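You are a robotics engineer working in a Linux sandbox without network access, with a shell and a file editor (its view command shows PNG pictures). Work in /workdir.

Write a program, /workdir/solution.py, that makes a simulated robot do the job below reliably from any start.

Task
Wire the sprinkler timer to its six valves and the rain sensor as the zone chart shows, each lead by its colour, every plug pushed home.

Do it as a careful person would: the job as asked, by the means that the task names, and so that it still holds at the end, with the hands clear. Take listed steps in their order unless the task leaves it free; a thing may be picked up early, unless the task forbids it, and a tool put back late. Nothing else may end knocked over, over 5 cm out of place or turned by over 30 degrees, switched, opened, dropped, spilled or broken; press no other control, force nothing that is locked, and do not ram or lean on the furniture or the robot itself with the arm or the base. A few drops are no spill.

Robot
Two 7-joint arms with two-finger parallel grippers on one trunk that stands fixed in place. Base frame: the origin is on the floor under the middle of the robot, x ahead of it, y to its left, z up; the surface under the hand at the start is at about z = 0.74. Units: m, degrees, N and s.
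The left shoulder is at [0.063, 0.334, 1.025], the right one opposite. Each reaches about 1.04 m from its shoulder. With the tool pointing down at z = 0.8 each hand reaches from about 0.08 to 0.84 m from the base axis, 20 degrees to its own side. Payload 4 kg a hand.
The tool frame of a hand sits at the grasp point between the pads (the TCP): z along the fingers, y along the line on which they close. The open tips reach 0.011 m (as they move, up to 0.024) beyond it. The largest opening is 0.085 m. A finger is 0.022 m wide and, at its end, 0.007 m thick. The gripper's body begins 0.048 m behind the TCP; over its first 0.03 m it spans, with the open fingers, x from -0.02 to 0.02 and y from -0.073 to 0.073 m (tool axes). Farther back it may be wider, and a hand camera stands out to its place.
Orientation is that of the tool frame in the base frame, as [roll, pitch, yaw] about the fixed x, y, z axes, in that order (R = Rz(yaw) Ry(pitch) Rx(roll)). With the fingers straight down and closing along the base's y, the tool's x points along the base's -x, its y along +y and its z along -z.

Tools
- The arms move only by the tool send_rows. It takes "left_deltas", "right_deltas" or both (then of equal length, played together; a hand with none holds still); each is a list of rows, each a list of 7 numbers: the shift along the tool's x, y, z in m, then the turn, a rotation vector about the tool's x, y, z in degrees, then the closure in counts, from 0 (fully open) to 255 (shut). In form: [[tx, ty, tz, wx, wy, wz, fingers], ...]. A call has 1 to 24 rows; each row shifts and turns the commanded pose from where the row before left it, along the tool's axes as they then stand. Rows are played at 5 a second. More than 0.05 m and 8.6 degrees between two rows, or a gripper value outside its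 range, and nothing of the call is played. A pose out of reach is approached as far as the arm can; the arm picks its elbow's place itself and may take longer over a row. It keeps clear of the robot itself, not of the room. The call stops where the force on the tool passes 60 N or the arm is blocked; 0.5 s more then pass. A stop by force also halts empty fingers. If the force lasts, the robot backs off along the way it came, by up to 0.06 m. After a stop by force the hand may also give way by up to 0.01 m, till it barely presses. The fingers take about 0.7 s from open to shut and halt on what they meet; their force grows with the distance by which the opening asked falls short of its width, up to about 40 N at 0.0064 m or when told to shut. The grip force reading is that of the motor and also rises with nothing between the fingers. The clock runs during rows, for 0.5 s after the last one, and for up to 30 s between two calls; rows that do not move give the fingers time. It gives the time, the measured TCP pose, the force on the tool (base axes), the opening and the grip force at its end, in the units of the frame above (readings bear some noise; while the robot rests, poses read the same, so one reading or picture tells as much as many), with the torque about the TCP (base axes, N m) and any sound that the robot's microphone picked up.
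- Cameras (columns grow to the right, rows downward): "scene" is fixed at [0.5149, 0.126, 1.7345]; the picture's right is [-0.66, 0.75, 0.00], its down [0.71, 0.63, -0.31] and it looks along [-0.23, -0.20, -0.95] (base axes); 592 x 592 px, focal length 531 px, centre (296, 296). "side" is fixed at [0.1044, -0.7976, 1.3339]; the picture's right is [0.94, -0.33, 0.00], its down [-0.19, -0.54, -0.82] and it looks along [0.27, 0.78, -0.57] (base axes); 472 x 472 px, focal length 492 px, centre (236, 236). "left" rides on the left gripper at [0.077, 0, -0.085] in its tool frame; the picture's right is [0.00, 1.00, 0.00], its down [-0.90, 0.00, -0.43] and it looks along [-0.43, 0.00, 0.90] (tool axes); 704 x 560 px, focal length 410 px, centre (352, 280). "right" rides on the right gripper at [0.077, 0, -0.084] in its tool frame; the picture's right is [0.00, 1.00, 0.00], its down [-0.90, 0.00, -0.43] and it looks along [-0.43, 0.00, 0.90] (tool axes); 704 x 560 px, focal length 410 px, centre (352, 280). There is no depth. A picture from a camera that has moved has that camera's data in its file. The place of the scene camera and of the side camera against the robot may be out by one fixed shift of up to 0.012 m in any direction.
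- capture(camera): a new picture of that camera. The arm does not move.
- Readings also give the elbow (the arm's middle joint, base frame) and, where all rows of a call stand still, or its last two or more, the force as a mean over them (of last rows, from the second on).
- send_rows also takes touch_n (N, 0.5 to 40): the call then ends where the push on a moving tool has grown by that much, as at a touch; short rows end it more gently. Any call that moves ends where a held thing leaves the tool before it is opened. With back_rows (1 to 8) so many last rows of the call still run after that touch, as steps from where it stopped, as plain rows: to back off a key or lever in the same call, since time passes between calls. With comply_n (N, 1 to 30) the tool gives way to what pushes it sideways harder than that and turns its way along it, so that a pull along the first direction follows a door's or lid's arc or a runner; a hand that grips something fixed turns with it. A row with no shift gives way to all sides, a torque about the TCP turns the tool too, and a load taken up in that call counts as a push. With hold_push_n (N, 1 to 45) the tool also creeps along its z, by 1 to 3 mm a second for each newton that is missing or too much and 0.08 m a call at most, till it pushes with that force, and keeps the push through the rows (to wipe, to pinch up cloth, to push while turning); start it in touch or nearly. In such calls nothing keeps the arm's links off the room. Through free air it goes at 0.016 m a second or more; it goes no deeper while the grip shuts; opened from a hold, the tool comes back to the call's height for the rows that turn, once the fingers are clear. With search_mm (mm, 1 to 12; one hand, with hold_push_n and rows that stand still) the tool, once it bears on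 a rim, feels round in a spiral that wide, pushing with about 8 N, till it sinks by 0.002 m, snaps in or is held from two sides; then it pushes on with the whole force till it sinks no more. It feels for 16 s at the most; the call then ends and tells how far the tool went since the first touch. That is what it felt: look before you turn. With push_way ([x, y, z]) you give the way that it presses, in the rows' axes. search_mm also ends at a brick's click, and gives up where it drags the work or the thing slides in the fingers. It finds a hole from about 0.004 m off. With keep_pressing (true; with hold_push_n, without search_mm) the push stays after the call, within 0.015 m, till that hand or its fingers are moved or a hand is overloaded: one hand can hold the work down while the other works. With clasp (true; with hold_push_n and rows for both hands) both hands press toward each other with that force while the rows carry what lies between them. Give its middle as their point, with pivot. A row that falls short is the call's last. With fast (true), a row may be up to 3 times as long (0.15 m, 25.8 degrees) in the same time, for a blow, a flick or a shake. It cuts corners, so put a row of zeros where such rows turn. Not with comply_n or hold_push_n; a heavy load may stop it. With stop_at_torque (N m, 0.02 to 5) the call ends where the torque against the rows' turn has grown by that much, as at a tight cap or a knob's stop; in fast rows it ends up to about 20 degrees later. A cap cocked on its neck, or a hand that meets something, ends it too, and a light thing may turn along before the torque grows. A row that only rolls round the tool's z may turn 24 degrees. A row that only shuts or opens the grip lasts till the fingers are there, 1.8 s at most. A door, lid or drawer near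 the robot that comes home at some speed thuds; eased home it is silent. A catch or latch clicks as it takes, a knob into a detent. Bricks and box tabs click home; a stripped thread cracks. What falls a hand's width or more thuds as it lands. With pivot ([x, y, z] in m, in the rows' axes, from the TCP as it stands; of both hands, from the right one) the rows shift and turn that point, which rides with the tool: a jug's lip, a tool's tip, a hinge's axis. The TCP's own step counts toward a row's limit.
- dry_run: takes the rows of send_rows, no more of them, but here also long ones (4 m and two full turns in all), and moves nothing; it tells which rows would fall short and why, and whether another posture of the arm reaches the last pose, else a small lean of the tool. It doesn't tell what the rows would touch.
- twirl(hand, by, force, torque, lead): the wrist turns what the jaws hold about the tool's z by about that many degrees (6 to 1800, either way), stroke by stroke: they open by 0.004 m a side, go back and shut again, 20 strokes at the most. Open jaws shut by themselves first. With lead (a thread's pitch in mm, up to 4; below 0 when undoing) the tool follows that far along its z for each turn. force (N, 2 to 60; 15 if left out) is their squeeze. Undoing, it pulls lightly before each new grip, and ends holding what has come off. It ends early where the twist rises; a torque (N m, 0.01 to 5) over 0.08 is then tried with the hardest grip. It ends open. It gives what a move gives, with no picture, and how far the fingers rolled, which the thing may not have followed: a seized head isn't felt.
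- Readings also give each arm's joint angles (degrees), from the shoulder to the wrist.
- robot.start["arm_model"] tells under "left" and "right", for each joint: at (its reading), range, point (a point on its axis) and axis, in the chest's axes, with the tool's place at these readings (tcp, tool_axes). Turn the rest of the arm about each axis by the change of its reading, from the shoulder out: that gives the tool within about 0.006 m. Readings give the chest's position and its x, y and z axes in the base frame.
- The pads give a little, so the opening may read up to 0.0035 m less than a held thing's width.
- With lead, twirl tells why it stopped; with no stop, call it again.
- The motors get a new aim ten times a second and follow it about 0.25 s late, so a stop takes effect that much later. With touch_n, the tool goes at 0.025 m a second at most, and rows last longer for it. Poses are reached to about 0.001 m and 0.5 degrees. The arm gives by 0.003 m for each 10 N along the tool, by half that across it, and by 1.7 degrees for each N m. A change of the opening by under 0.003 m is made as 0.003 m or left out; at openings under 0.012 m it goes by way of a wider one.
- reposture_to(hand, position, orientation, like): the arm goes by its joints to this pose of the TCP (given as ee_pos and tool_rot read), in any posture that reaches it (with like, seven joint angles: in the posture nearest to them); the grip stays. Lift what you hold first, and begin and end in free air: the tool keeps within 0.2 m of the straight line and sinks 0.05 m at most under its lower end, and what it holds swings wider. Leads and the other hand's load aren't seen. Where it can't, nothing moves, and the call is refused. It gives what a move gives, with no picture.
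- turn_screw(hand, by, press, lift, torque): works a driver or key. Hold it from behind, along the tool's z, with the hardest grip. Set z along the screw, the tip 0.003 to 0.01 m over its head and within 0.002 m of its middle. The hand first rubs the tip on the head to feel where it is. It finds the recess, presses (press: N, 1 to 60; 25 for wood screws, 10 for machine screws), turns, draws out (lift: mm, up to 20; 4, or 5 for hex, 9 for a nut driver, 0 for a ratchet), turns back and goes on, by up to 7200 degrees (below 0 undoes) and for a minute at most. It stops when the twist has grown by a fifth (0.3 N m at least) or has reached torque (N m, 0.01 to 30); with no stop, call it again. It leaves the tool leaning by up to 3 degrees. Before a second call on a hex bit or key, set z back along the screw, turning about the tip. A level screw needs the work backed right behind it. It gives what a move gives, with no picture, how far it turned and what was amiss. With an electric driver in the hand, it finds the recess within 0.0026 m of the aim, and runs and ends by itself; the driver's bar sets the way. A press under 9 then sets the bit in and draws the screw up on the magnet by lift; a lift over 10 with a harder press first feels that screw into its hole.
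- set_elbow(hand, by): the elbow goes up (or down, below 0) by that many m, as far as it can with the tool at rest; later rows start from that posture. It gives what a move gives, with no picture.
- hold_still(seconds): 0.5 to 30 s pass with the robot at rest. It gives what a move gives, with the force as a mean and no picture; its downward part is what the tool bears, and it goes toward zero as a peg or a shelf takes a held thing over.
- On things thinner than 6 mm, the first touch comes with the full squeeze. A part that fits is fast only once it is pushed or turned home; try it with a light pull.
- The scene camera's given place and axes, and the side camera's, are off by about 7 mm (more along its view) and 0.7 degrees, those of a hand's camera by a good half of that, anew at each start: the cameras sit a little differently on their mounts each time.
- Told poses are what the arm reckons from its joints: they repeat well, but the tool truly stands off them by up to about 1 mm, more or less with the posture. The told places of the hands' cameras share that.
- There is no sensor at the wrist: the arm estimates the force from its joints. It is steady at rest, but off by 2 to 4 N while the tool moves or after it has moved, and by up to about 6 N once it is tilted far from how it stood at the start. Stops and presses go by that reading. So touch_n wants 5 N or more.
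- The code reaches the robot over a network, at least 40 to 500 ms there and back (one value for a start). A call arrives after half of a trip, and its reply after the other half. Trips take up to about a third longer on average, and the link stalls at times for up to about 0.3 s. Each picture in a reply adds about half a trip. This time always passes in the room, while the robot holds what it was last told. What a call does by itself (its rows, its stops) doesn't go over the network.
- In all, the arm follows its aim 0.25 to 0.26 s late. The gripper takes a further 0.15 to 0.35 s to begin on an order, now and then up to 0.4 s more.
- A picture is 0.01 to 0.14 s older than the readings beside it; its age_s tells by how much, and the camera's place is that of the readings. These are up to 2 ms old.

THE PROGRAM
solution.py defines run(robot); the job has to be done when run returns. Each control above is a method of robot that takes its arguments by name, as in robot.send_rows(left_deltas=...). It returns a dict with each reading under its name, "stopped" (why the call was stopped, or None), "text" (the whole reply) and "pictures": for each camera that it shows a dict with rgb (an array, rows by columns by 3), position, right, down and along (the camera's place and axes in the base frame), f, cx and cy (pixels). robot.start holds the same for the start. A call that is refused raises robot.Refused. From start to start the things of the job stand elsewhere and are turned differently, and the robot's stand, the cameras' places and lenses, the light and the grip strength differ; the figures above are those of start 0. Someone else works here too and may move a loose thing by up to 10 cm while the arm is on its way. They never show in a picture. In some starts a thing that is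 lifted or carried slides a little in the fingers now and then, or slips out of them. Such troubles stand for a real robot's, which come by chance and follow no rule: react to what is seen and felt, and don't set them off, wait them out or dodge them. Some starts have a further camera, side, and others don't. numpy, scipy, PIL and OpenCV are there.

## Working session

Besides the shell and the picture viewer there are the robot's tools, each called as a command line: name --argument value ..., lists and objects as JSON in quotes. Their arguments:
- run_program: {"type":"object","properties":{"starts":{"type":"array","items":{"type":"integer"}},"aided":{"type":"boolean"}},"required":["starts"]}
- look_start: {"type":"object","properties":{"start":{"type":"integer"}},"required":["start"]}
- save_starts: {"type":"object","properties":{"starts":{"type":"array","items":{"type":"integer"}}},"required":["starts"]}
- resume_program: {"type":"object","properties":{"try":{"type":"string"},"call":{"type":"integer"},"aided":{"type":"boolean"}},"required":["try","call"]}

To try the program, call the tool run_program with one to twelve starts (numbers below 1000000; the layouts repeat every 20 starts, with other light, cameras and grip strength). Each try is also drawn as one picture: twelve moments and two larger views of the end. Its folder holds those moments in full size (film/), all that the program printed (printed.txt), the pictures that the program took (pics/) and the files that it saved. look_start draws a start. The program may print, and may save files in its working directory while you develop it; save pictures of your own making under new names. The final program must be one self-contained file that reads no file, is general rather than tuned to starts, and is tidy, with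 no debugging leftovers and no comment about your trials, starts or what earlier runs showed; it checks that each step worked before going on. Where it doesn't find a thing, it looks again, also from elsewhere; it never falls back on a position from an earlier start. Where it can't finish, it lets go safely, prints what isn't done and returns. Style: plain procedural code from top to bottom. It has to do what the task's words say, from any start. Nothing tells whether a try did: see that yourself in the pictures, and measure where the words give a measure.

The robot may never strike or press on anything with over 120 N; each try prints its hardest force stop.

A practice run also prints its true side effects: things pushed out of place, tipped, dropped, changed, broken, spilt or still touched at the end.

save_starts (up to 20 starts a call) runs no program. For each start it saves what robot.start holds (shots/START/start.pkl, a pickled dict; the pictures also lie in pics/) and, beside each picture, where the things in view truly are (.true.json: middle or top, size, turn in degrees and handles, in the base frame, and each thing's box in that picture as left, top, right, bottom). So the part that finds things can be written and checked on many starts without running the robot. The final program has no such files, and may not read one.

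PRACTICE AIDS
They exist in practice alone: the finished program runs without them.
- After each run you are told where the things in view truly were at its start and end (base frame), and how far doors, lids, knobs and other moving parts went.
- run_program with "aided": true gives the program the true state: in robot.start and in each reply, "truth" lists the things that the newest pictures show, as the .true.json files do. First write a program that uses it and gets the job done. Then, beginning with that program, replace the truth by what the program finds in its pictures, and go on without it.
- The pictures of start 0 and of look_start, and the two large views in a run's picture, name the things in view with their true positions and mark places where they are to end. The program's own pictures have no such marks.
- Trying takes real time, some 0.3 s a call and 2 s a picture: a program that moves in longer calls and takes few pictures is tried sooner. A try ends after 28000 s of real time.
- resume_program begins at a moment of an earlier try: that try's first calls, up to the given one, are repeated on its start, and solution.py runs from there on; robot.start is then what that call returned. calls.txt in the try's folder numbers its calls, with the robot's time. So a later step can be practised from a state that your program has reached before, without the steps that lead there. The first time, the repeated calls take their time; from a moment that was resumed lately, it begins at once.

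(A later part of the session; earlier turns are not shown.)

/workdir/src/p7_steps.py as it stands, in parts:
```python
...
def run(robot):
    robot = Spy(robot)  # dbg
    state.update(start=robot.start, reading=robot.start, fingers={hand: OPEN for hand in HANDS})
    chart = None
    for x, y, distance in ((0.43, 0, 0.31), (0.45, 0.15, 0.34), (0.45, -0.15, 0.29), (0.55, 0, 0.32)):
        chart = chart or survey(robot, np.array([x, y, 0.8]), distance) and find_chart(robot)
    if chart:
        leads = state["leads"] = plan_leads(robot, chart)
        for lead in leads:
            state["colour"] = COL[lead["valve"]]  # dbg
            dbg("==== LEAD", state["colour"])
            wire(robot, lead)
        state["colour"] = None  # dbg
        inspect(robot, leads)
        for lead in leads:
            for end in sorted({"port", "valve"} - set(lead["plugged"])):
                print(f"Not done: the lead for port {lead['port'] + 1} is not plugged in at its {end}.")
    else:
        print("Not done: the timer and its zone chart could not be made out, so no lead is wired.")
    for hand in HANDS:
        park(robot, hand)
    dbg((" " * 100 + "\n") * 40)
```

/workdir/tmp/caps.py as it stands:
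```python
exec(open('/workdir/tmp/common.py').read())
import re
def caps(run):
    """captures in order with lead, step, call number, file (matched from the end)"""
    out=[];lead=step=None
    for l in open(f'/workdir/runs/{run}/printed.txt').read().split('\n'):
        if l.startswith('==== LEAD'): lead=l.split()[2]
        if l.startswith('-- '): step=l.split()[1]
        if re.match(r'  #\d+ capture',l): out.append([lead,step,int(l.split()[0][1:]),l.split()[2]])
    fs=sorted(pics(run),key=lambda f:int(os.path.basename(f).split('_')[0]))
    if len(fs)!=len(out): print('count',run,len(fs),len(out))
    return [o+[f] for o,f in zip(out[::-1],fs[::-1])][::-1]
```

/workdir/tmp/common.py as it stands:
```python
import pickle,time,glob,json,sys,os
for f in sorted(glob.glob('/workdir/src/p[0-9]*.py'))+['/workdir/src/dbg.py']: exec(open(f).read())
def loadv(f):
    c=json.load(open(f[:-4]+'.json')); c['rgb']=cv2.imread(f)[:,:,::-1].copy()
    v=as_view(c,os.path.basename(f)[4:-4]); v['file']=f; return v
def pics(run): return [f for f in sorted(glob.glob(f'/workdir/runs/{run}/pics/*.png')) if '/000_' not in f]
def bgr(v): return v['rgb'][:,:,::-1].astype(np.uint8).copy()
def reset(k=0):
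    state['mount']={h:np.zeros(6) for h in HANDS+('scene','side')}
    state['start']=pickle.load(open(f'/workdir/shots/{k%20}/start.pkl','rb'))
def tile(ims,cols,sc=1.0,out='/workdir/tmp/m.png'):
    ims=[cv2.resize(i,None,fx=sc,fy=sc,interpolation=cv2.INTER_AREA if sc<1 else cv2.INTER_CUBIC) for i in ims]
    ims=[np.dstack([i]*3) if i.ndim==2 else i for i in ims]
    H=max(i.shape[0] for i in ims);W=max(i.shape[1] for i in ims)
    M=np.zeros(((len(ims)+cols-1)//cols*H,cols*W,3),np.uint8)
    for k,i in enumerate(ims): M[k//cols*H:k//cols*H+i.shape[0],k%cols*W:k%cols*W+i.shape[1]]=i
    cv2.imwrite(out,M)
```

```bash
cd /workdir; cat > tmp/d9.py <<'E'
exec(open('/workdir/tmp/common.py').read())
import re
def dang(run):
    out=[];lead=None;k=-1
    fs=sorted(pics(run),key=lambda f:int(os.path.basename(f).split('_')[0]))
    L=open(f'/workdir/runs/{run}/printed.txt').read().split('\n')
    n=sum(bool(re.match(r'  #\d+ capture',l)) for l in L); off=len(fs)-n
    for l in L:
        if l.startswith('==== LEAD'): lead=' '.join(l.split()[2:])
        if re.match(r'  #\d+ capture',l): k+=1
        if l.startswith('DANGLE') and 0<=k+off<len(fs): out.append((run[9:],lead,float(l.split()[1]),fs[k+off]))
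    return out
sel=[]
for run,lead in (('1','purple'),('10','green'),('2','blue'),('0','green'),('12','purple'),('2','purple'),('10','white'),('8','blue'),('2','white')):
    d=[x for x in dang('025_start'+run) if x[1].startswith(lead) and x[2]<0.8]
    if run=='8': d=d[1:]
    if d: sel.append(d[0])
print([s[:3] for s in sel])
ims=[]
for s in sel:
    im=cv2.imread(s[3]); cv2.putText(im,str(s[:3]),(5,545),0,0.8,(0,255,255),2); ims.append(im)
tile(ims,3,0.7)
E
python tmp/d9.py
```

```text
[('1', 'purple F4', 0.1681), ('10', 'green F4', 0.2351), ('2', 'blue F4', 0.583), ('0', 'green F2b', 0.1652), ('12', 'purple F2b', 0.2441), ('2', 'purple G2', 0.6118), ('10', 'white F2b', 0.7801), ('8', 'blue F2', 0.7396), ('2', 'white G4', 0.6967)]
```

View /workdir/tmp/m.png

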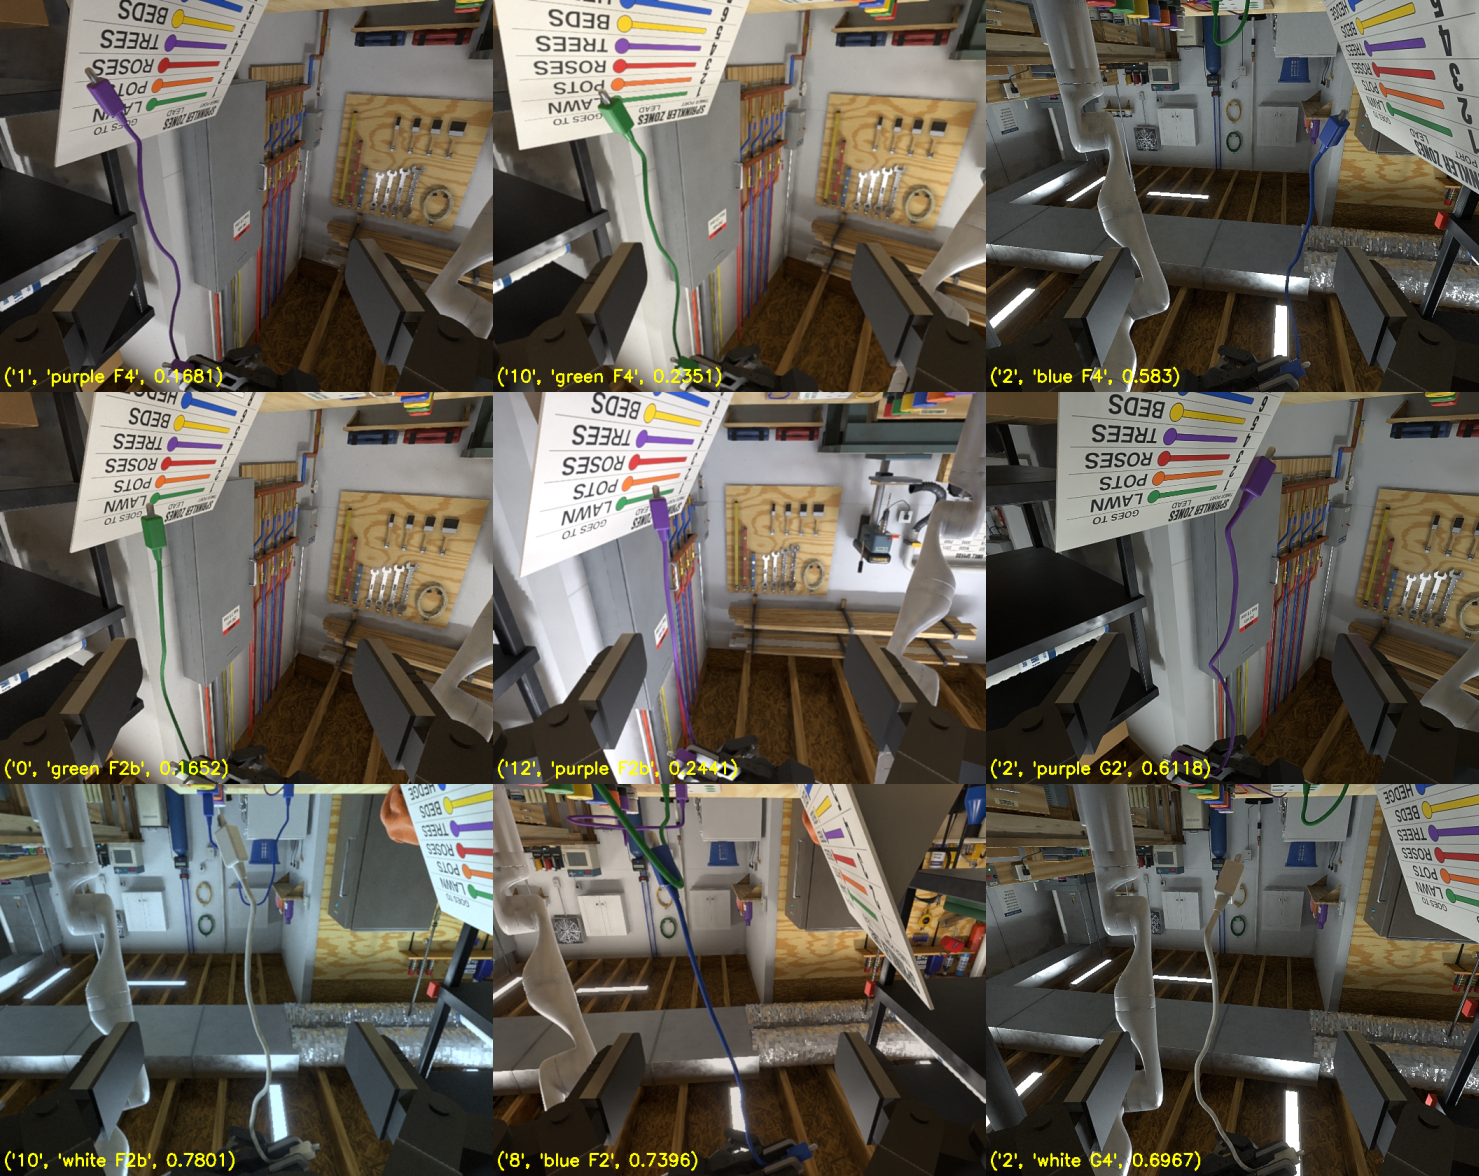

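```bash
cd /workdir; ls; wc -l src/*.py; cat mk.sh; cat src/p0_head.py src/p1_arm.py
```

```text
__pycache__
am0.py
e1.py
e2.py
e3.py
e4.py
e5.py
e6.py
geo.py
k1.py
k2.py
keep
kin.py
kin2.py
lib0.py
mk.sh
mont.py
pics
runs
shots
solution.py
src
src_013
src_019
src_021
src_023
src_024
start0
tmp
   29 src/dbg.py
   45 src/p0_head.py
  144 src/p1_arm.py
   40 src/p2_cam.py
  117 src/p3_board.py
   88 src/p4_colour.py
  115 src/p5_plug.py
   93 src/p6_grip.py
  426 src/p7_steps.py
   12 src/res.py
  180 src/t_full.py
   59 src/t_inj.py
   16 src/t_run.py
   13 src/t_survey.py
   11 src/t_x.py
 1388 total
#!/bin/bash
cd /workdir; cat src/p[0-9]*.py src/dbg.py "$@" > solution.py; python -m py_compile solution.py
"""Wire the sprinkler timer to its valves and the rain sensor, lead by lead."""
import cv2
import numpy as np
from scipy.ndimage import map_coordinates
from scipy.optimize import least_squares
from scipy.spatial.transform import Rotation

X, Y, Z = np.eye(3)
HANDS = ("left", "right")
SIDE = {"left": 1, "right": -1}
OTHER = {"left": "right", "right": "left"}

OPEN, HALF_OPEN, NARROW, SHUT = 0, 100, 175, 255
WRIST = 0.31
CAMERA_PLACE, CAMERA_TILT = np.array([0.077, 0, -0.085]), 25.5

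TABLE_Z = 0.74
PORT_PITCH, VALVE_PITCH, ROW_GAP = 0.036, 0.045, 0.108
PORT_HEIGHT, VALVE_HEIGHT = 0.050, 0.078
LYING_HEIGHT, SEATED_HEIGHT = 0.0155, 0.012
HANG_BEHIND, HANG_LIFT = 0.06, 0.28
LOOP_REACH = 0.2
COARSE, FINE = 0.002, 0.0005

state = {}


def unit(v):
    return np.asarray(v, float) / np.linalg.norm(v)


def frame(z, x):
    """The rotation whose z axis is z and whose x axis lies nearest to x."""
    z = unit(z)
    x = unit(x - np.dot(x, z) * z)
    return np.column_stack([x, np.cross(z, x), z])


def turn(axis, degrees):
    return Rotation.from_rotvec(unit(axis) * np.radians(degrees)).as_matrix()


def heading(degrees):
    return turn(Z, degrees) @ X


# ---------------------------------------------------------------- arms

def arm_chain(hand, angles):
    """Tool place, tool axes, joint points and joint axes of an arm at these joint angles."""
    model = state["start"]["arm_model"][hand]
    chest = np.array(state["start"]["chest position"])
    rotation, shift, points, axes = np.eye(3), np.zeros(3), [], []
    for point, axis, change in zip(model["point"], model["axis"], angles - model["at"]):
        points.append(rotation @ (chest + point) + shift)
        axes.append(rotation @ unit(axis))
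        step = turn(axes[-1], change)
        rotation, shift = step @ rotation, step @ (shift - points[-1]) + points[-1]
    tool_axes = frame(model["tool_axes"][2], np.array(model["tool_axes"][0]))
    return rotation @ (chest + model["tcp"]) + shift, rotation @ tool_axes, np.array(points), np.array(axes)


def posture(hand, place, axes, swivel=0):
    """Joint angles with the elbow up for a tool pose, or None where it is out of comfortable reach."""
    model = state["start"]["arm_model"][hand]
    wrist = place - WRIST * axes[:, 2]
    outward = wrist - model["point"][1] - state["start"]["chest position"]
    if not 0.255 < np.linalg.norm(outward) < 0.72:
        return None
    angles = np.array([-SIDE[hand] * np.degrees(np.arctan2(outward[1], outward[0])), 30, swivel, 95, 0, 50, 0.0])
    for _ in range(80):
        now_place, now_axes, points, joint_axes = arm_chain(hand, angles)
        now_wrist = now_place - WRIST * now_axes[:, 2]
        error = np.append(wrist - now_wrist, 0.3 * Rotation.from_matrix(axes @ now_axes.T).as_rotvec())
        if np.linalg.norm(error) < 1e-3:
            break
        jacobian = np.vstack([np.cross(joint_axes, now_wrist - points).T, 0.3 * joint_axes.T])
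        jacobian[:, 2] = 0
        step = np.degrees(jacobian.T @ np.linalg.solve(jacobian @ jacobian.T + 1e-5 * np.eye(6), error))
        angles += step * min(1, 20 / np.abs(step).max())
    else:
        return None
    if abs(wrap(angles[4])) > 120:
        angles[4:] = angles[4] + 180, -angles[5], angles[6] + 180
    angles = wrap(angles)
    low, high = np.array(model["range"]).T
    return angles if np.all((angles > low + 2) & (angles < high - 2)) else None


def wrap(degrees):
    return (degrees + 180) % 360 - 180


def note(reply):
    state["reading"] = reply
    return reply


def heard(sound):
    return any(line.startswith("heard") and sound in line for line in state["reading"]["text"].splitlines())


def pose(hand):
    reading = state["reading"]
    axes = Rotation.from_euler("xyz", reading[hand + "_tool_rot"], degrees=True).as_matrix()
    return np.array(reading[hand + "_ee_pos"], float), axes


def swing(robot, hand, place, axes):
    """Go to a pose by the joints, which also sets the elbow and the wrist right."""
    for swivel in (0, -25, 25, -50, 50):
        angles = posture(hand, place, axes, swivel)
        if angles is None:
            continue
        try:
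            note(robot.reposture_to(hand=hand, position=place.tolist(), like=angles.tolist(),
                                    orientation=Rotation.from_matrix(axes).as_euler("xyz", degrees=True).tolist()))
        except robot.Refused:
            continue
        return np.linalg.norm(pose(hand)[0] - place) < 0.01
    return False


def look(robot, hand):
    return as_view(robot.capture(camera=hand)["pictures"][hand], hand)


def viewpoint(target, distance, azimuth, tilt):
    """The tool pose whose camera looks at a target from this distance, azimuth and tilt off the vertical."""
    back = turn(heading(azimuth + 90), tilt) @ Z
    axes = frame(-back, heading(azimuth)) @ turn(Y, CAMERA_TILT)
    return target + distance * back - axes @ CAMERA_PLACE, axes


def look_at(robot, hand, target, distance, azimuth, tilt):
    """A picture of the target, with the hand leaning as far as the arm's reach asks; None if there is no way."""
    place, axes = viewpoint(target, distance, azimuth, tilt)
    shoulder = state["start"]["arm_model"][hand]["point"][1]
    for lean in (0, 8, -8, 16, -16, 24, -24, 32, -32):
        leaning = turn(np.cross(Z, shoulder - target), lean)
        if swing(robot, hand, target + leaning @ (place - target), leaning @ axes):
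            note(robot.hold_still(seconds=0.5))
            return look(robot, hand)
    return None


def move(robot, goals, speed=0.2, **options):
    """Take the hands in straight lines to their goals, {hand: (place, axes)}, starting and ending gently."""
    paths = {}
    for hand, (place, axes) in goals.items():
        now_place, now_axes = pose(hand)
        paths[hand] = now_axes, place - now_place, Rotation.from_matrix(now_axes.T @ axes).as_rotvec()
    steps = max(max(np.linalg.norm(shift) / (0.2 * speed), np.degrees(np.linalg.norm(twist)) / 8)
                for _, shift, twist in paths.values())
    pace = np.convolve(np.ones(int(steps) + 1), np.ones(min(4, int(steps) + 1)))
    done = np.append(0, np.cumsum(pace)) / pace.sum()
    rows = {hand: [[*map(float, shift * share @ axes @ Rotation.from_rotvec(twist * before).as_matrix()),
                    *map(float, np.degrees(twist * share)), state["fingers"][hand]]
                   for before, share in zip(done, np.diff(done))]
            for hand, (axes, shift, twist) in paths.items()}
    held = sum(map(has_plug, HANDS))
    for first in range(0, len(done) - 1, 24):
        reply = note(robot.send_rows(**{hand + "_deltas": rows[hand][first:first + 24] for hand in rows}, **options))
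        if reply["stopped"]:
            return sum(map(has_plug, HANDS)) < held and move(robot, goals, speed, **options)
    return all(np.linalg.norm(pose(hand)[0] - goals[hand][0]) < 0.03 for hand in goals)


def lift(robot, hand, goal, speed=0.05):
    """Raise a hand to a goal; if it feels a pull on the way, as from a snagged lead, it comes back down."""
    start = pose(hand)
    if move(robot, {hand: goal}, speed, touch_n=11):
        return True
    move(robot, {hand: start}, 0.05)
    return False


def set_fingers(robot, hand, closure):
    state["fingers"][hand] = closure
    note(robot.send_rows(**{hand + "_deltas": [[0, 0, 0, 0, 0, 0, closure]]}))


def holds(hand):
    return state["fingers"][hand] == SHUT and state["reading"][hand + "_width"] > 0.002


def has_plug(hand):
    return holds(hand) and 0.011 < state["reading"][hand + "_width"] < 0.015
```

```bash
cd /workdir; cat src/p7_steps.py
```

```text
# ---------------------------------------------------------------- looking round

def rise(robot, hand, height):
    place, axes = pose(hand)
    return place[2] > height - 0.01 or move(robot, {hand: (np.append(place[:2], height), axes)}, 0.15)


def park(robot, hand):
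    rise(robot, hand, 1.03)
    rest = np.array([0.42, 0.36 * SIDE[hand], 1.08])
    return np.linalg.norm(pose(hand)[0] - rest) < 0.01 or swing(robot, hand, rest, frame(-Z, X))


def survey(robot, target, distance):
    """Find the board near a target, measure it and both cameras, and take the colours of the valve caps."""
    state["mount"] = {hand: np.zeros(6) for hand in HANDS}
    park(robot, "right")
    first = look_at(robot, "left", target, 0.42, 180, 25)
    board = find_board(first) if first else None
    if board is None:
        return False
    views = [first]
    for hand in HANDS:
        park(robot, OTHER[hand])
        for azimuth, tilt in ((-90, 25), (0, 25), (90, 25), (180, 45)):
            view = look_at(robot, hand, board[:3] + 0.06 * Z, distance, azimuth, tilt)
            views += [view] if view else []
    if not fit_board(views, board):
        return False
    learn_face(views)
    read_caps(views)
    dbg("BOARD", state["board"], state["mount"])
    return True


def find_chart(robot):
    """The valve for each port as the chart behind the board shows it, or None."""
    for hand in reversed(HANDS):
        park(robot, OTHER[hand])
        for aside, distance, tilt in ((0, 0.42, 50), (0.08, 0.46, 55), (-0.08, 0.46, 45), (0, 0.52, 60), (0, 0.36, 40)):
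            view = look_at(robot, hand, state["board"][hand][:3] + [0.26, aside, 0.11], distance, 180, tilt)
            chart = view and read_chart(view)
            dbg("CHART", chart)
            if chart:
                return chart
    return None


def overview(robot, hand, spot=(0, 0.3, 0.26)):
    """A picture of the table on this hand's side of the board, from a spot given as (ahead, outward, up)."""
    rise(robot, hand, 1.0)
    swing(robot, hand, state["board"][hand][:3] + np.multiply(spot, [1, SIDE[hand], 1]), frame(-Z, SIDE[hand] * Y))
    set_fingers(robot, hand, NARROW)
    return look(robot, hand)


def plugs_beside(view, valve):
    """The plugs in this valve's colour that an overview shows on its side of the board."""
    middle = state["board"][view["hand"]][:3] + [0, 0.27 * SIDE[view["hand"]], LYING_HEIGHT]
    return lying_plugs(mark_colour(view, valve, 0.35), middle, (0.22, 0.28))


def plan_leads(robot, chart):
    """The leads in working order: side by side, from far to near, each picked up by the hand on its side."""
    seen = {}
    for hand in HANDS:
        park(robot, OTHER[hand])
        view = overview(robot, hand)
        seen[hand] = [plugs_beside(view, valve) for valve in range(7)]
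    leads = []
    for port, valve in enumerate(chart):
        feeder = max(HANDS, key=lambda hand: sum(plug[0] for plug in seen[hand][valve]))
        dbg("PLAN", valve, feeder, {hand: [round(float(plug[0]), 2) for plug in seen[hand][valve]] for hand in HANDS})
        leads.append({"port": port, "valve": valve, "feeder": feeder, "taker": OTHER[feeder], "plugged": [],
                      "distance": max((plug[1][0] for plug in seen[feeder][valve]), default=0)})
    return sorted(leads, key=lambda lead: (SIDE[lead["feeder"]], -lead["distance"]))


# ---------------------------------------------------------------- pushing a plug home

def socket_of(lead, end):
    """The mouth of the lead's port or valve socket."""
    return socket_points(state["board"][lead["taker"]])[lead["port"] if end == "port" else 7 + lead["valve"]]


def aim_offsets():
    """Offsets in tool axes that cover the ground round a socket, likeliest first."""
    lattice = [0.003 * np.array([i + j / 2, 0.8 * j, 0]) for i in range(-4, 5) for j in range(-2, 3)]
    return sorted(lattice, key=lambda offset: np.hypot(offset[0], 1.3 * offset[1]))[:21]


def press(robot, hand, lowest, firm_below=0):
    """Press down in short, yielding steps till the plug snaps home or sinks no more, then ease off.

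    Below the height firm_below, the press goes on up to its full force even where the plug has stopped."""
    step = {hand + "_deltas": [[0, 0, 0.002, 0, 0, 0, SHUT]], "comply_n": 3}
    idle, trace, home = state["reading"][hand + "_contact_force"][2], [], False
    aimed = height = pose(hand)[0][2]
    while has_plug(hand) and height > lowest:
        push = note(robot.send_rows(**step))[hand + "_contact_force"][2] - idle
        aimed, height = aimed - 0.002, pose(hand)[0][2]
        stalled = any(3 < old < push - 7 and then - height < 0.00007 * (push - old) for then, old in trace)
        trace.append((height, push))
        if home or push > 50 or state["reading"]["stopped"]:
            home = home or heard("snap")
            break
        home = heard("snap")
        if stalled and height > firm_below and not home:
            break
    if not state["reading"]["stopped"]:
        note(robot.send_rows(**{hand + "_deltas": [[0, 0, float(aimed - height), 0, 0, 0, SHUT]]}))
    return home


def shed_leads(robot, hand, pitch):
    """Take the plug round its socket, just above the rim, so that any lead caught under it slips off."""
    angles = np.radians(np.arange(0, 541, 30))
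    ring = np.column_stack([np.cos(angles), np.sin(angles)]) * [0.016, min(0.016, pitch - 0.027)]
    shifts = np.diff(np.vstack([[0, 0], ring, [0, 0]]), axis=0)
    rows = [[*map(float, shift), 0, 0, 0, 0, SHUT] for shift in shifts]
    note(robot.send_rows(**{hand + "_deltas": rows}, touch_n=12))


def seat(robot, hand, place, axes, pitch, attempt):
    """Feel the height of a socket's rim with the pin, clear the way, find the hole and push the plug home."""
    move(robot, {hand: (place + 0.007 * (-1) ** attempt * axes[:, 1] + 0.02 * Z, axes)}, 0.05)
    if press(robot, hand, place[2] - 0.012):
        return True
    rim = pose(hand)[0][2]
    dbg("RIM", (rim - place[2]) * 1000)
    if rim < place[2]:
        return False
    for count, offset in enumerate(aim_offsets()):
        aim = np.append((place + axes @ offset)[:2], rim + 0.0012), axes
        move(robot, {hand: shifted(pose(hand), 0.002 * Z)}, 0.04)
        move(robot, {hand: aim}, 0.04)
        if count == 0:
            shed_leads(robot, hand, pitch)
            move(robot, {hand: aim}, 0.04)
        dbg("AIM", offset * 1000, (pose(hand)[0] - aim[0]) * 1000, count == 0 and look(robot, hand) and "")
        home = press(robot, hand, rim - 0.02, rim - (0.0065 if attempt < 2 else 0.0015))
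        dbg("SEAT", home, (pose(hand)[0] - place) @ axes * 1000, "depth", (rim - pose(hand)[0][2]) * 1000)
        if home or not has_plug(hand) or pose(hand)[0][2] < rim - 0.0015:
            return home
    return False


def insert(robot, lead, end, ahead):
    """The taker pushes its plug home in the lead's port or valve, lets go and rises."""
    taker, pitch = lead["taker"], {"port": PORT_PITCH, "valve": VALVE_PITCH}[end]
    place, axes = rear_grip(socket_of(lead, end) + SEATED_HEIGHT * Z, -Z, ahead)
    move(robot, {taker: (place + 0.05 * Z, axes)}, 0.1)
    for attempt in range(3):
        if has_plug(taker) and seat(robot, taker, place, axes, pitch, attempt):
            lead["plugged"].append(end)
            set_fingers(robot, taker, NARROW)
            move(robot, {taker: shifted(pose(taker), 0.04 * Z)}, 0.06)
            break
        move(robot, {taker: (np.append(pose(taker)[0][:2], place[2] + 0.022), axes)}, 0.04)
    move(robot, {taker: (np.append(place[:2], 1.0), axes)}, 0.15)
    return end in lead["plugged"]


# ---------------------------------------------------------------- the steps for one lead

def hanging_poses(lead):
    """The poses in which the taker holds the lead up and the feeder holds its hanging plug."""
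    centre, pin, ahead = lead["meeting"]
    across = crosswise(lead["feeder"], ahead)
    hanging = centre - HANG_BEHIND * ahead - 0.011 * Z + 0.002 * across
    return hanging, {lead["taker"]: shifted(rear_grip(centre, pin, ahead), HANG_LIFT * Z),
                     lead["feeder"]: catch_grip(hanging, -Z, across)}


def lay_down(robot, lead, hand):
    """Bring the plug in this hand down on the table beside the board, leaning as far as the arm's reach asks."""
    board, port = state["board"][hand], socket_of(lead, "port")
    side = np.sign(port[1] - board[1]) if lead["plugged"] else SIDE[lead["feeder"]]
    spot = board[:3] + [0.05, 0.23 * side, 0.035]
    outward = spot - state["start"]["arm_model"][hand]["point"][1]
    for lean in range(0, 61, 10):
        down = turn(np.cross(outward, Z), lean) @ -Z
        axes = frame(down, np.cross(pose(hand)[1][:, 1], down))
        above = np.append(spot[:2], max(pose(hand)[0][2], 0.92))
        if posture(hand, above, axes) is not None:
            break
    park(robot, OTHER[hand])
    move(robot, {hand: (above, axes)}, 0.1)
    move(robot, {hand: (spot, axes)}, 0.08, touch_n=11)


def let_go(robot, lead):
    """Lay whatever the hands hold on the table, and open them."""
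    feeder = lead["feeder"]
    if all(map(holds, HANDS)):
        move(robot, hanging_poses(lead)[1], 0.1)
        set_fingers(robot, feeder, HALF_OPEN)
        move(robot, {feeder: backed(pose(feeder), 0.11)}, 0.1)
    for hand in sorted(HANDS, key=holds):
        if holds(hand):
            lay_down(robot, lead, hand)
        if state["fingers"][hand] == SHUT:
            set_fingers(robot, hand, NARROW)
            move(robot, {hand: backed(pose(hand), 0.06)}, 0.1)


def find_lead(robot, lead):
    """The lead's lying plugs, looked for from several spots and on both sides of the board."""
    for feeder in (lead["feeder"], lead["taker"]):
        park(robot, OTHER[feeder])
        for spot in ((0, 0.3, 0.26), (0.08, 0.2, 0.3), (-0.08, 0.22, 0.3), (0, 0.42, 0.32), (-0.08, 0.08, 0.32)):
            plugs = plugs_beside(overview(robot, feeder, spot), lead["valve"])
            dbg("PLUGS", plugs)
            if plugs:
                lead.update(feeder=feeder, taker=OTHER[feeder])
                return plugs
    return []


def pick(robot, lead):
    """The feeder finds the lead and lifts a plug crosswise, coming and going on the outer side of any loop."""
    let_go(robot, lead)
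    plugs = find_lead(robot, lead)
    if not plugs:
        return False
    feeder, taker, side = lead["feeder"], lead["taker"], SIDE[lead["feeder"]]
    plugs.sort(key=lambda plug: lying_grip(feeder, *plug[1:])[0] + plug[1][0])
    _, centre, pin = plugs[0]
    grip = lying_grip(feeder, centre, pin)[1]
    lead["meeting"] = (high_meeting(feeder, socket_of(lead, "port")) if lead["plugged"]
                       else side_meeting(feeder, plugs[-1][1]))
    if grip is None or lead["meeting"] is None:
        return False
    outward = loop_overlap(grip[0]) * side * Y
    move(robot, {feeder: shifted(grip, outward + 0.15 * Z + 0.07 * side * np.cross(Z, pin))})
    if not lead["plugged"]:
        swing(robot, taker, *shifted(rear_grip(*lead["meeting"]), -0.24 * side * Y + 0.14 * Z))
    views = [mark_colour(look(robot, feeder), lead["valve"], 0.26)]
    for way in (outward, 0):
        if not move(robot, {feeder: shifted(grip, way + 0.07 * Z)}, 0.05, touch_n=12):
            return False
    views.append(mark_colour(look(robot, feeder), lead["valve"], 0.2))
    plugs = lying_plugs(views[1], centre, (0.016, 0.016))
    if not plugs:
        return False
    _, centre, pin = plugs[0]
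    score, found, _ = best_plug(views, box_grid(centre, (0.008, 0.008, 0.014), 0.001), [pin])
    dbg("NEAR", plugs[0], "STEREO", score, found is not None and (found - centre) * 1000)
    grip = lying_grip(feeder, found if score > 0.7 and abs(found[2] - centre[2]) > 0.0055 else centre, pin)[1]
    if grip is None or not move(robot, {feeder: shifted(grip, 0.018 * Z)}, 0.05, touch_n=12):
        return False
    move(robot, {feeder: grip}, 0.03, touch_n=14)
    set_fingers(robot, feeder, SHUT)
    if not has_plug(feeder):
        set_fingers(robot, feeder, NARROW)
        return False
    move(robot, {feeder: shifted(pose(feeder), outward + 0.125 * Z - 0.02 * pin)}, 0.12)
    dbg(look(robot, feeder) and "")
    return has_plug(feeder)


def hand_over(robot, lead, centre, pin, ahead):
    """The taker grips the feeder's plug from behind; then the feeder lets go and draws back."""
    feeder, taker = lead["feeder"], lead["taker"]
    grip = shifted(rear_grip(centre, pin, ahead), (state["board"][taker] - state["board"][feeder])[:3])
    state["fingers"][taker] = HALF_OPEN
    move(robot, {taker: backed(grip, 0.06)})
    if not has_plug(feeder):
        return False
    move(robot, {taker: grip}, 0.06)
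    set_fingers(robot, taker, SHUT)
    if not has_plug(taker):
        set_fingers(robot, taker, HALF_OPEN)
        move(robot, {taker: backed(grip, 0.06)}, 0.06)
        return False
    set_fingers(robot, feeder, NARROW)
    move(robot, {feeder: backed(pose(feeder), 0.11)}, 0.12)
    dbg(look(robot, taker) and "")
    if lead["plugged"]:
        move(robot, {feeder: shifted(pose(feeder), 0.14 * SIDE[feeder] * Y)})
    return has_plug(taker)


def first_handover(robot, lead):
    """The plug that the feeder has picked up changes hands."""
    centre, pin, ahead = lead["meeting"]
    if lead["plugged"]:
        rise(robot, lead["feeder"], centre[2] - 0.04)
    move(robot, {lead["feeder"]: pick_grip(centre, pin, crosswise(lead["feeder"], ahead, pin))}, 0.12)
    move(robot, {lead["taker"]: shifted(backed(rear_grip(centre, pin, ahead), 0.06), 0.09 * Z)})
    return hand_over(robot, lead, centre, pin, ahead)


def catch(robot, lead):
    """The taker lifts the lead till its other plug hangs free, and the feeder takes that plug crosswise."""
    feeder, taker, ahead = lead["feeder"], lead["taker"], lead["meeting"][2]
    guess, poses = hanging_poses(lead)
    watching, top = shifted(backed(poses[feeder], 0.11), 0.075 * Z), poses[taker]
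    state["fingers"][feeder] = OPEN
    if np.linalg.norm((pose(taker)[0] - top[0])[:2]) > 0.03:
        rise(robot, taker, top[0][2])
        move(robot, {taker: top, feeder: watching}, 0.1)
    move(robot, {feeder: watching})
    if not lift(robot, taker, shifted(top, -0.155 * Z)):
        return False
    before = look(robot, feeder)
    if not (lift(robot, taker, shifted(top, -0.098 * Z), 0.005) and lift(robot, taker, top)):
        return False
    found = hanging_plug(look(robot, feeder), before, lead["valve"], guess, ahead)
    if found is None or not has_plug(taker):
        return False
    grip = shifted(poses[feeder], found - guess - 0.001 * Z)
    move(robot, {feeder: backed(grip, 0.06)}, 0.1)
    move(robot, {feeder: grip}, 0.08)
    set_fingers(robot, feeder, SHUT)
    dbg(look(robot, feeder) and "")
    if not has_plug(feeder):
        set_fingers(robot, feeder, OPEN)
        move(robot, {feeder: backed(grip, 0.11)}, 0.1)
    return has_plug(feeder)


def sight_board(robot, lead, end, ahead, others):
    """The taker looks down at the timer from over a socket, from further spots if need be."""
    height = {"port": 0.252, "valve": 0.182}[end]
    for aside, tilt in ((0, 12), (0.04, 20), (-0.04, 20)):
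        over = socket_of(lead, end) + height * Z + aside * np.cross(Z, ahead)
        move(robot, {lead["taker"]: rear_grip(over, turn(np.cross(ahead, Z), tilt) @ -Z, ahead), **others}, 0.1)
        if follow_board(look(robot, lead["taker"])):
            return True
    return False


def plug_port(robot, lead):
    """Both hands carry the lead over the board, and the taker pushes its plug into the timer."""
    feeder, taker = lead["feeder"], lead["taker"]
    centre, pin, ahead = lead["high"] = high_meeting(feeder, socket_of(lead, "port"))
    holding = catch_grip(centre, pin, crosswise(feeder, ahead, pin))
    place, axes = pose(feeder)
    raised = np.append(place[:2], holding[0][2]), turn(axes[:, 1], 40) @ axes
    if place[2] < holding[0][2] - 0.05 and not lift(robot, feeder, raised):
        move(robot, {feeder: backed(pose(feeder), 0.05)}, 0.05)
        return False
    if not sight_board(robot, lead, "port", ahead, {feeder: shifted(holding, -0.02 * ahead)}):
        return False
    centre, pin, ahead = lead["high"] = high_meeting(feeder, socket_of(lead, "port"))
    move(robot, {taker: rear_grip(socket_of(lead, "port") + 0.122 * Z, -Z, ahead),
                 feeder: catch_grip(centre, pin, crosswise(feeder, ahead, pin))}, 0.1)
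    return has_plug(feeder) and has_plug(taker) and insert(robot, lead, "port", ahead)


def second_handover(robot, lead):
    """The plug that the feeder has caught changes hands."""
    centre, pin, ahead = lead["high"]
    taker, across = lead["taker"], crosswise(lead["feeder"], ahead)
    state["fingers"][taker] = NARROW
    move(robot, {taker: rear_grip(socket_of(lead, "port") + 0.06 * across + 0.312 * Z, pin - Z, ahead)})
    move(robot, {taker: backed(rear_grip(centre, pin, ahead), 0.11)})
    return hand_over(robot, lead, centre, pin, ahead)


def plug_valve(robot, lead):
    ahead = heading(state["board"][lead["taker"]][3])
    return sight_board(robot, lead, "valve", ahead, {}) and insert(robot, lead, "valve", ahead)


def next_step(lead, last):
    """What to do next, going by what the hands hold and what is plugged in."""
    feeding, taking = has_plug(lead["feeder"]), has_plug(lead["taker"])
    if taking:
        return plug_valve if lead["plugged"] else plug_port if feeding else catch
    if feeding and last in (pick, first_handover):
        return first_handover
    if feeding and last in (plug_port, second_handover):
        return second_handover
    return pick


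def wire(robot, lead):
    """Plug in both ends of one lead, going on from whatever state a failed step leaves."""
    step, failed = None, []
    while len(lead["plugged"]) < 2 and len(failed) < 6:
        step = pick if failed[-2:] == [step, step] else next_step(lead, step)
        dbg("--", step.__name__)
        if not step(robot, lead):
            dbg("FAILED", step.__name__)
            failed.append(step)
    let_go(robot, lead)


# ---------------------------------------------------------------- the job

def inspect(robot, leads):
    """Look at the board from both sides, and count no end as plugged in whose socket is seen to be empty."""
    park(robot, "right")
    for azimuth in (0, 180):
        view = look_at(robot, "left", state["board"]["left"][:3] + 0.08 * Z, 0.38, azimuth, 25)
        if view and follow_board(view):
            for lead in leads:
                lead["plugged"] = [end for end in lead["plugged"]
                                   if find_hole(view, socket_of(lead, end), 0.002) is None]


def run(robot):
    robot = Spy(robot)  # dbg
    state.update(start=robot.start, reading=robot.start, fingers={hand: OPEN for hand in HANDS})
    chart = None
    for x, y, distance in ((0.43, 0, 0.31), (0.45, 0.15, 0.34), (0.45, -0.15, 0.29), (0.55, 0, 0.32)):
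        chart = chart or survey(robot, np.array([x, y, 0.8]), distance) and find_chart(robot)
    if chart:
        leads = state["leads"] = plan_leads(robot, chart)
        for lead in leads:
            state["colour"] = COL[lead["valve"]]  # dbg
            dbg("==== LEAD", state["colour"])
            wire(robot, lead)
        state["colour"] = None  # dbg
        inspect(robot, leads)
        for lead in leads:
            for end in sorted({"port", "valve"} - set(lead["plugged"])):
                print(f"Not done: the lead for port {lead['port'] + 1} is not plugged in at its {end}.")
    else:
        print("Not done: the timer and its zone chart could not be made out, so no lead is wired.")
    for hand in HANDS:
        park(robot, hand)
    dbg((" " * 100 + "\n") * 40)
```

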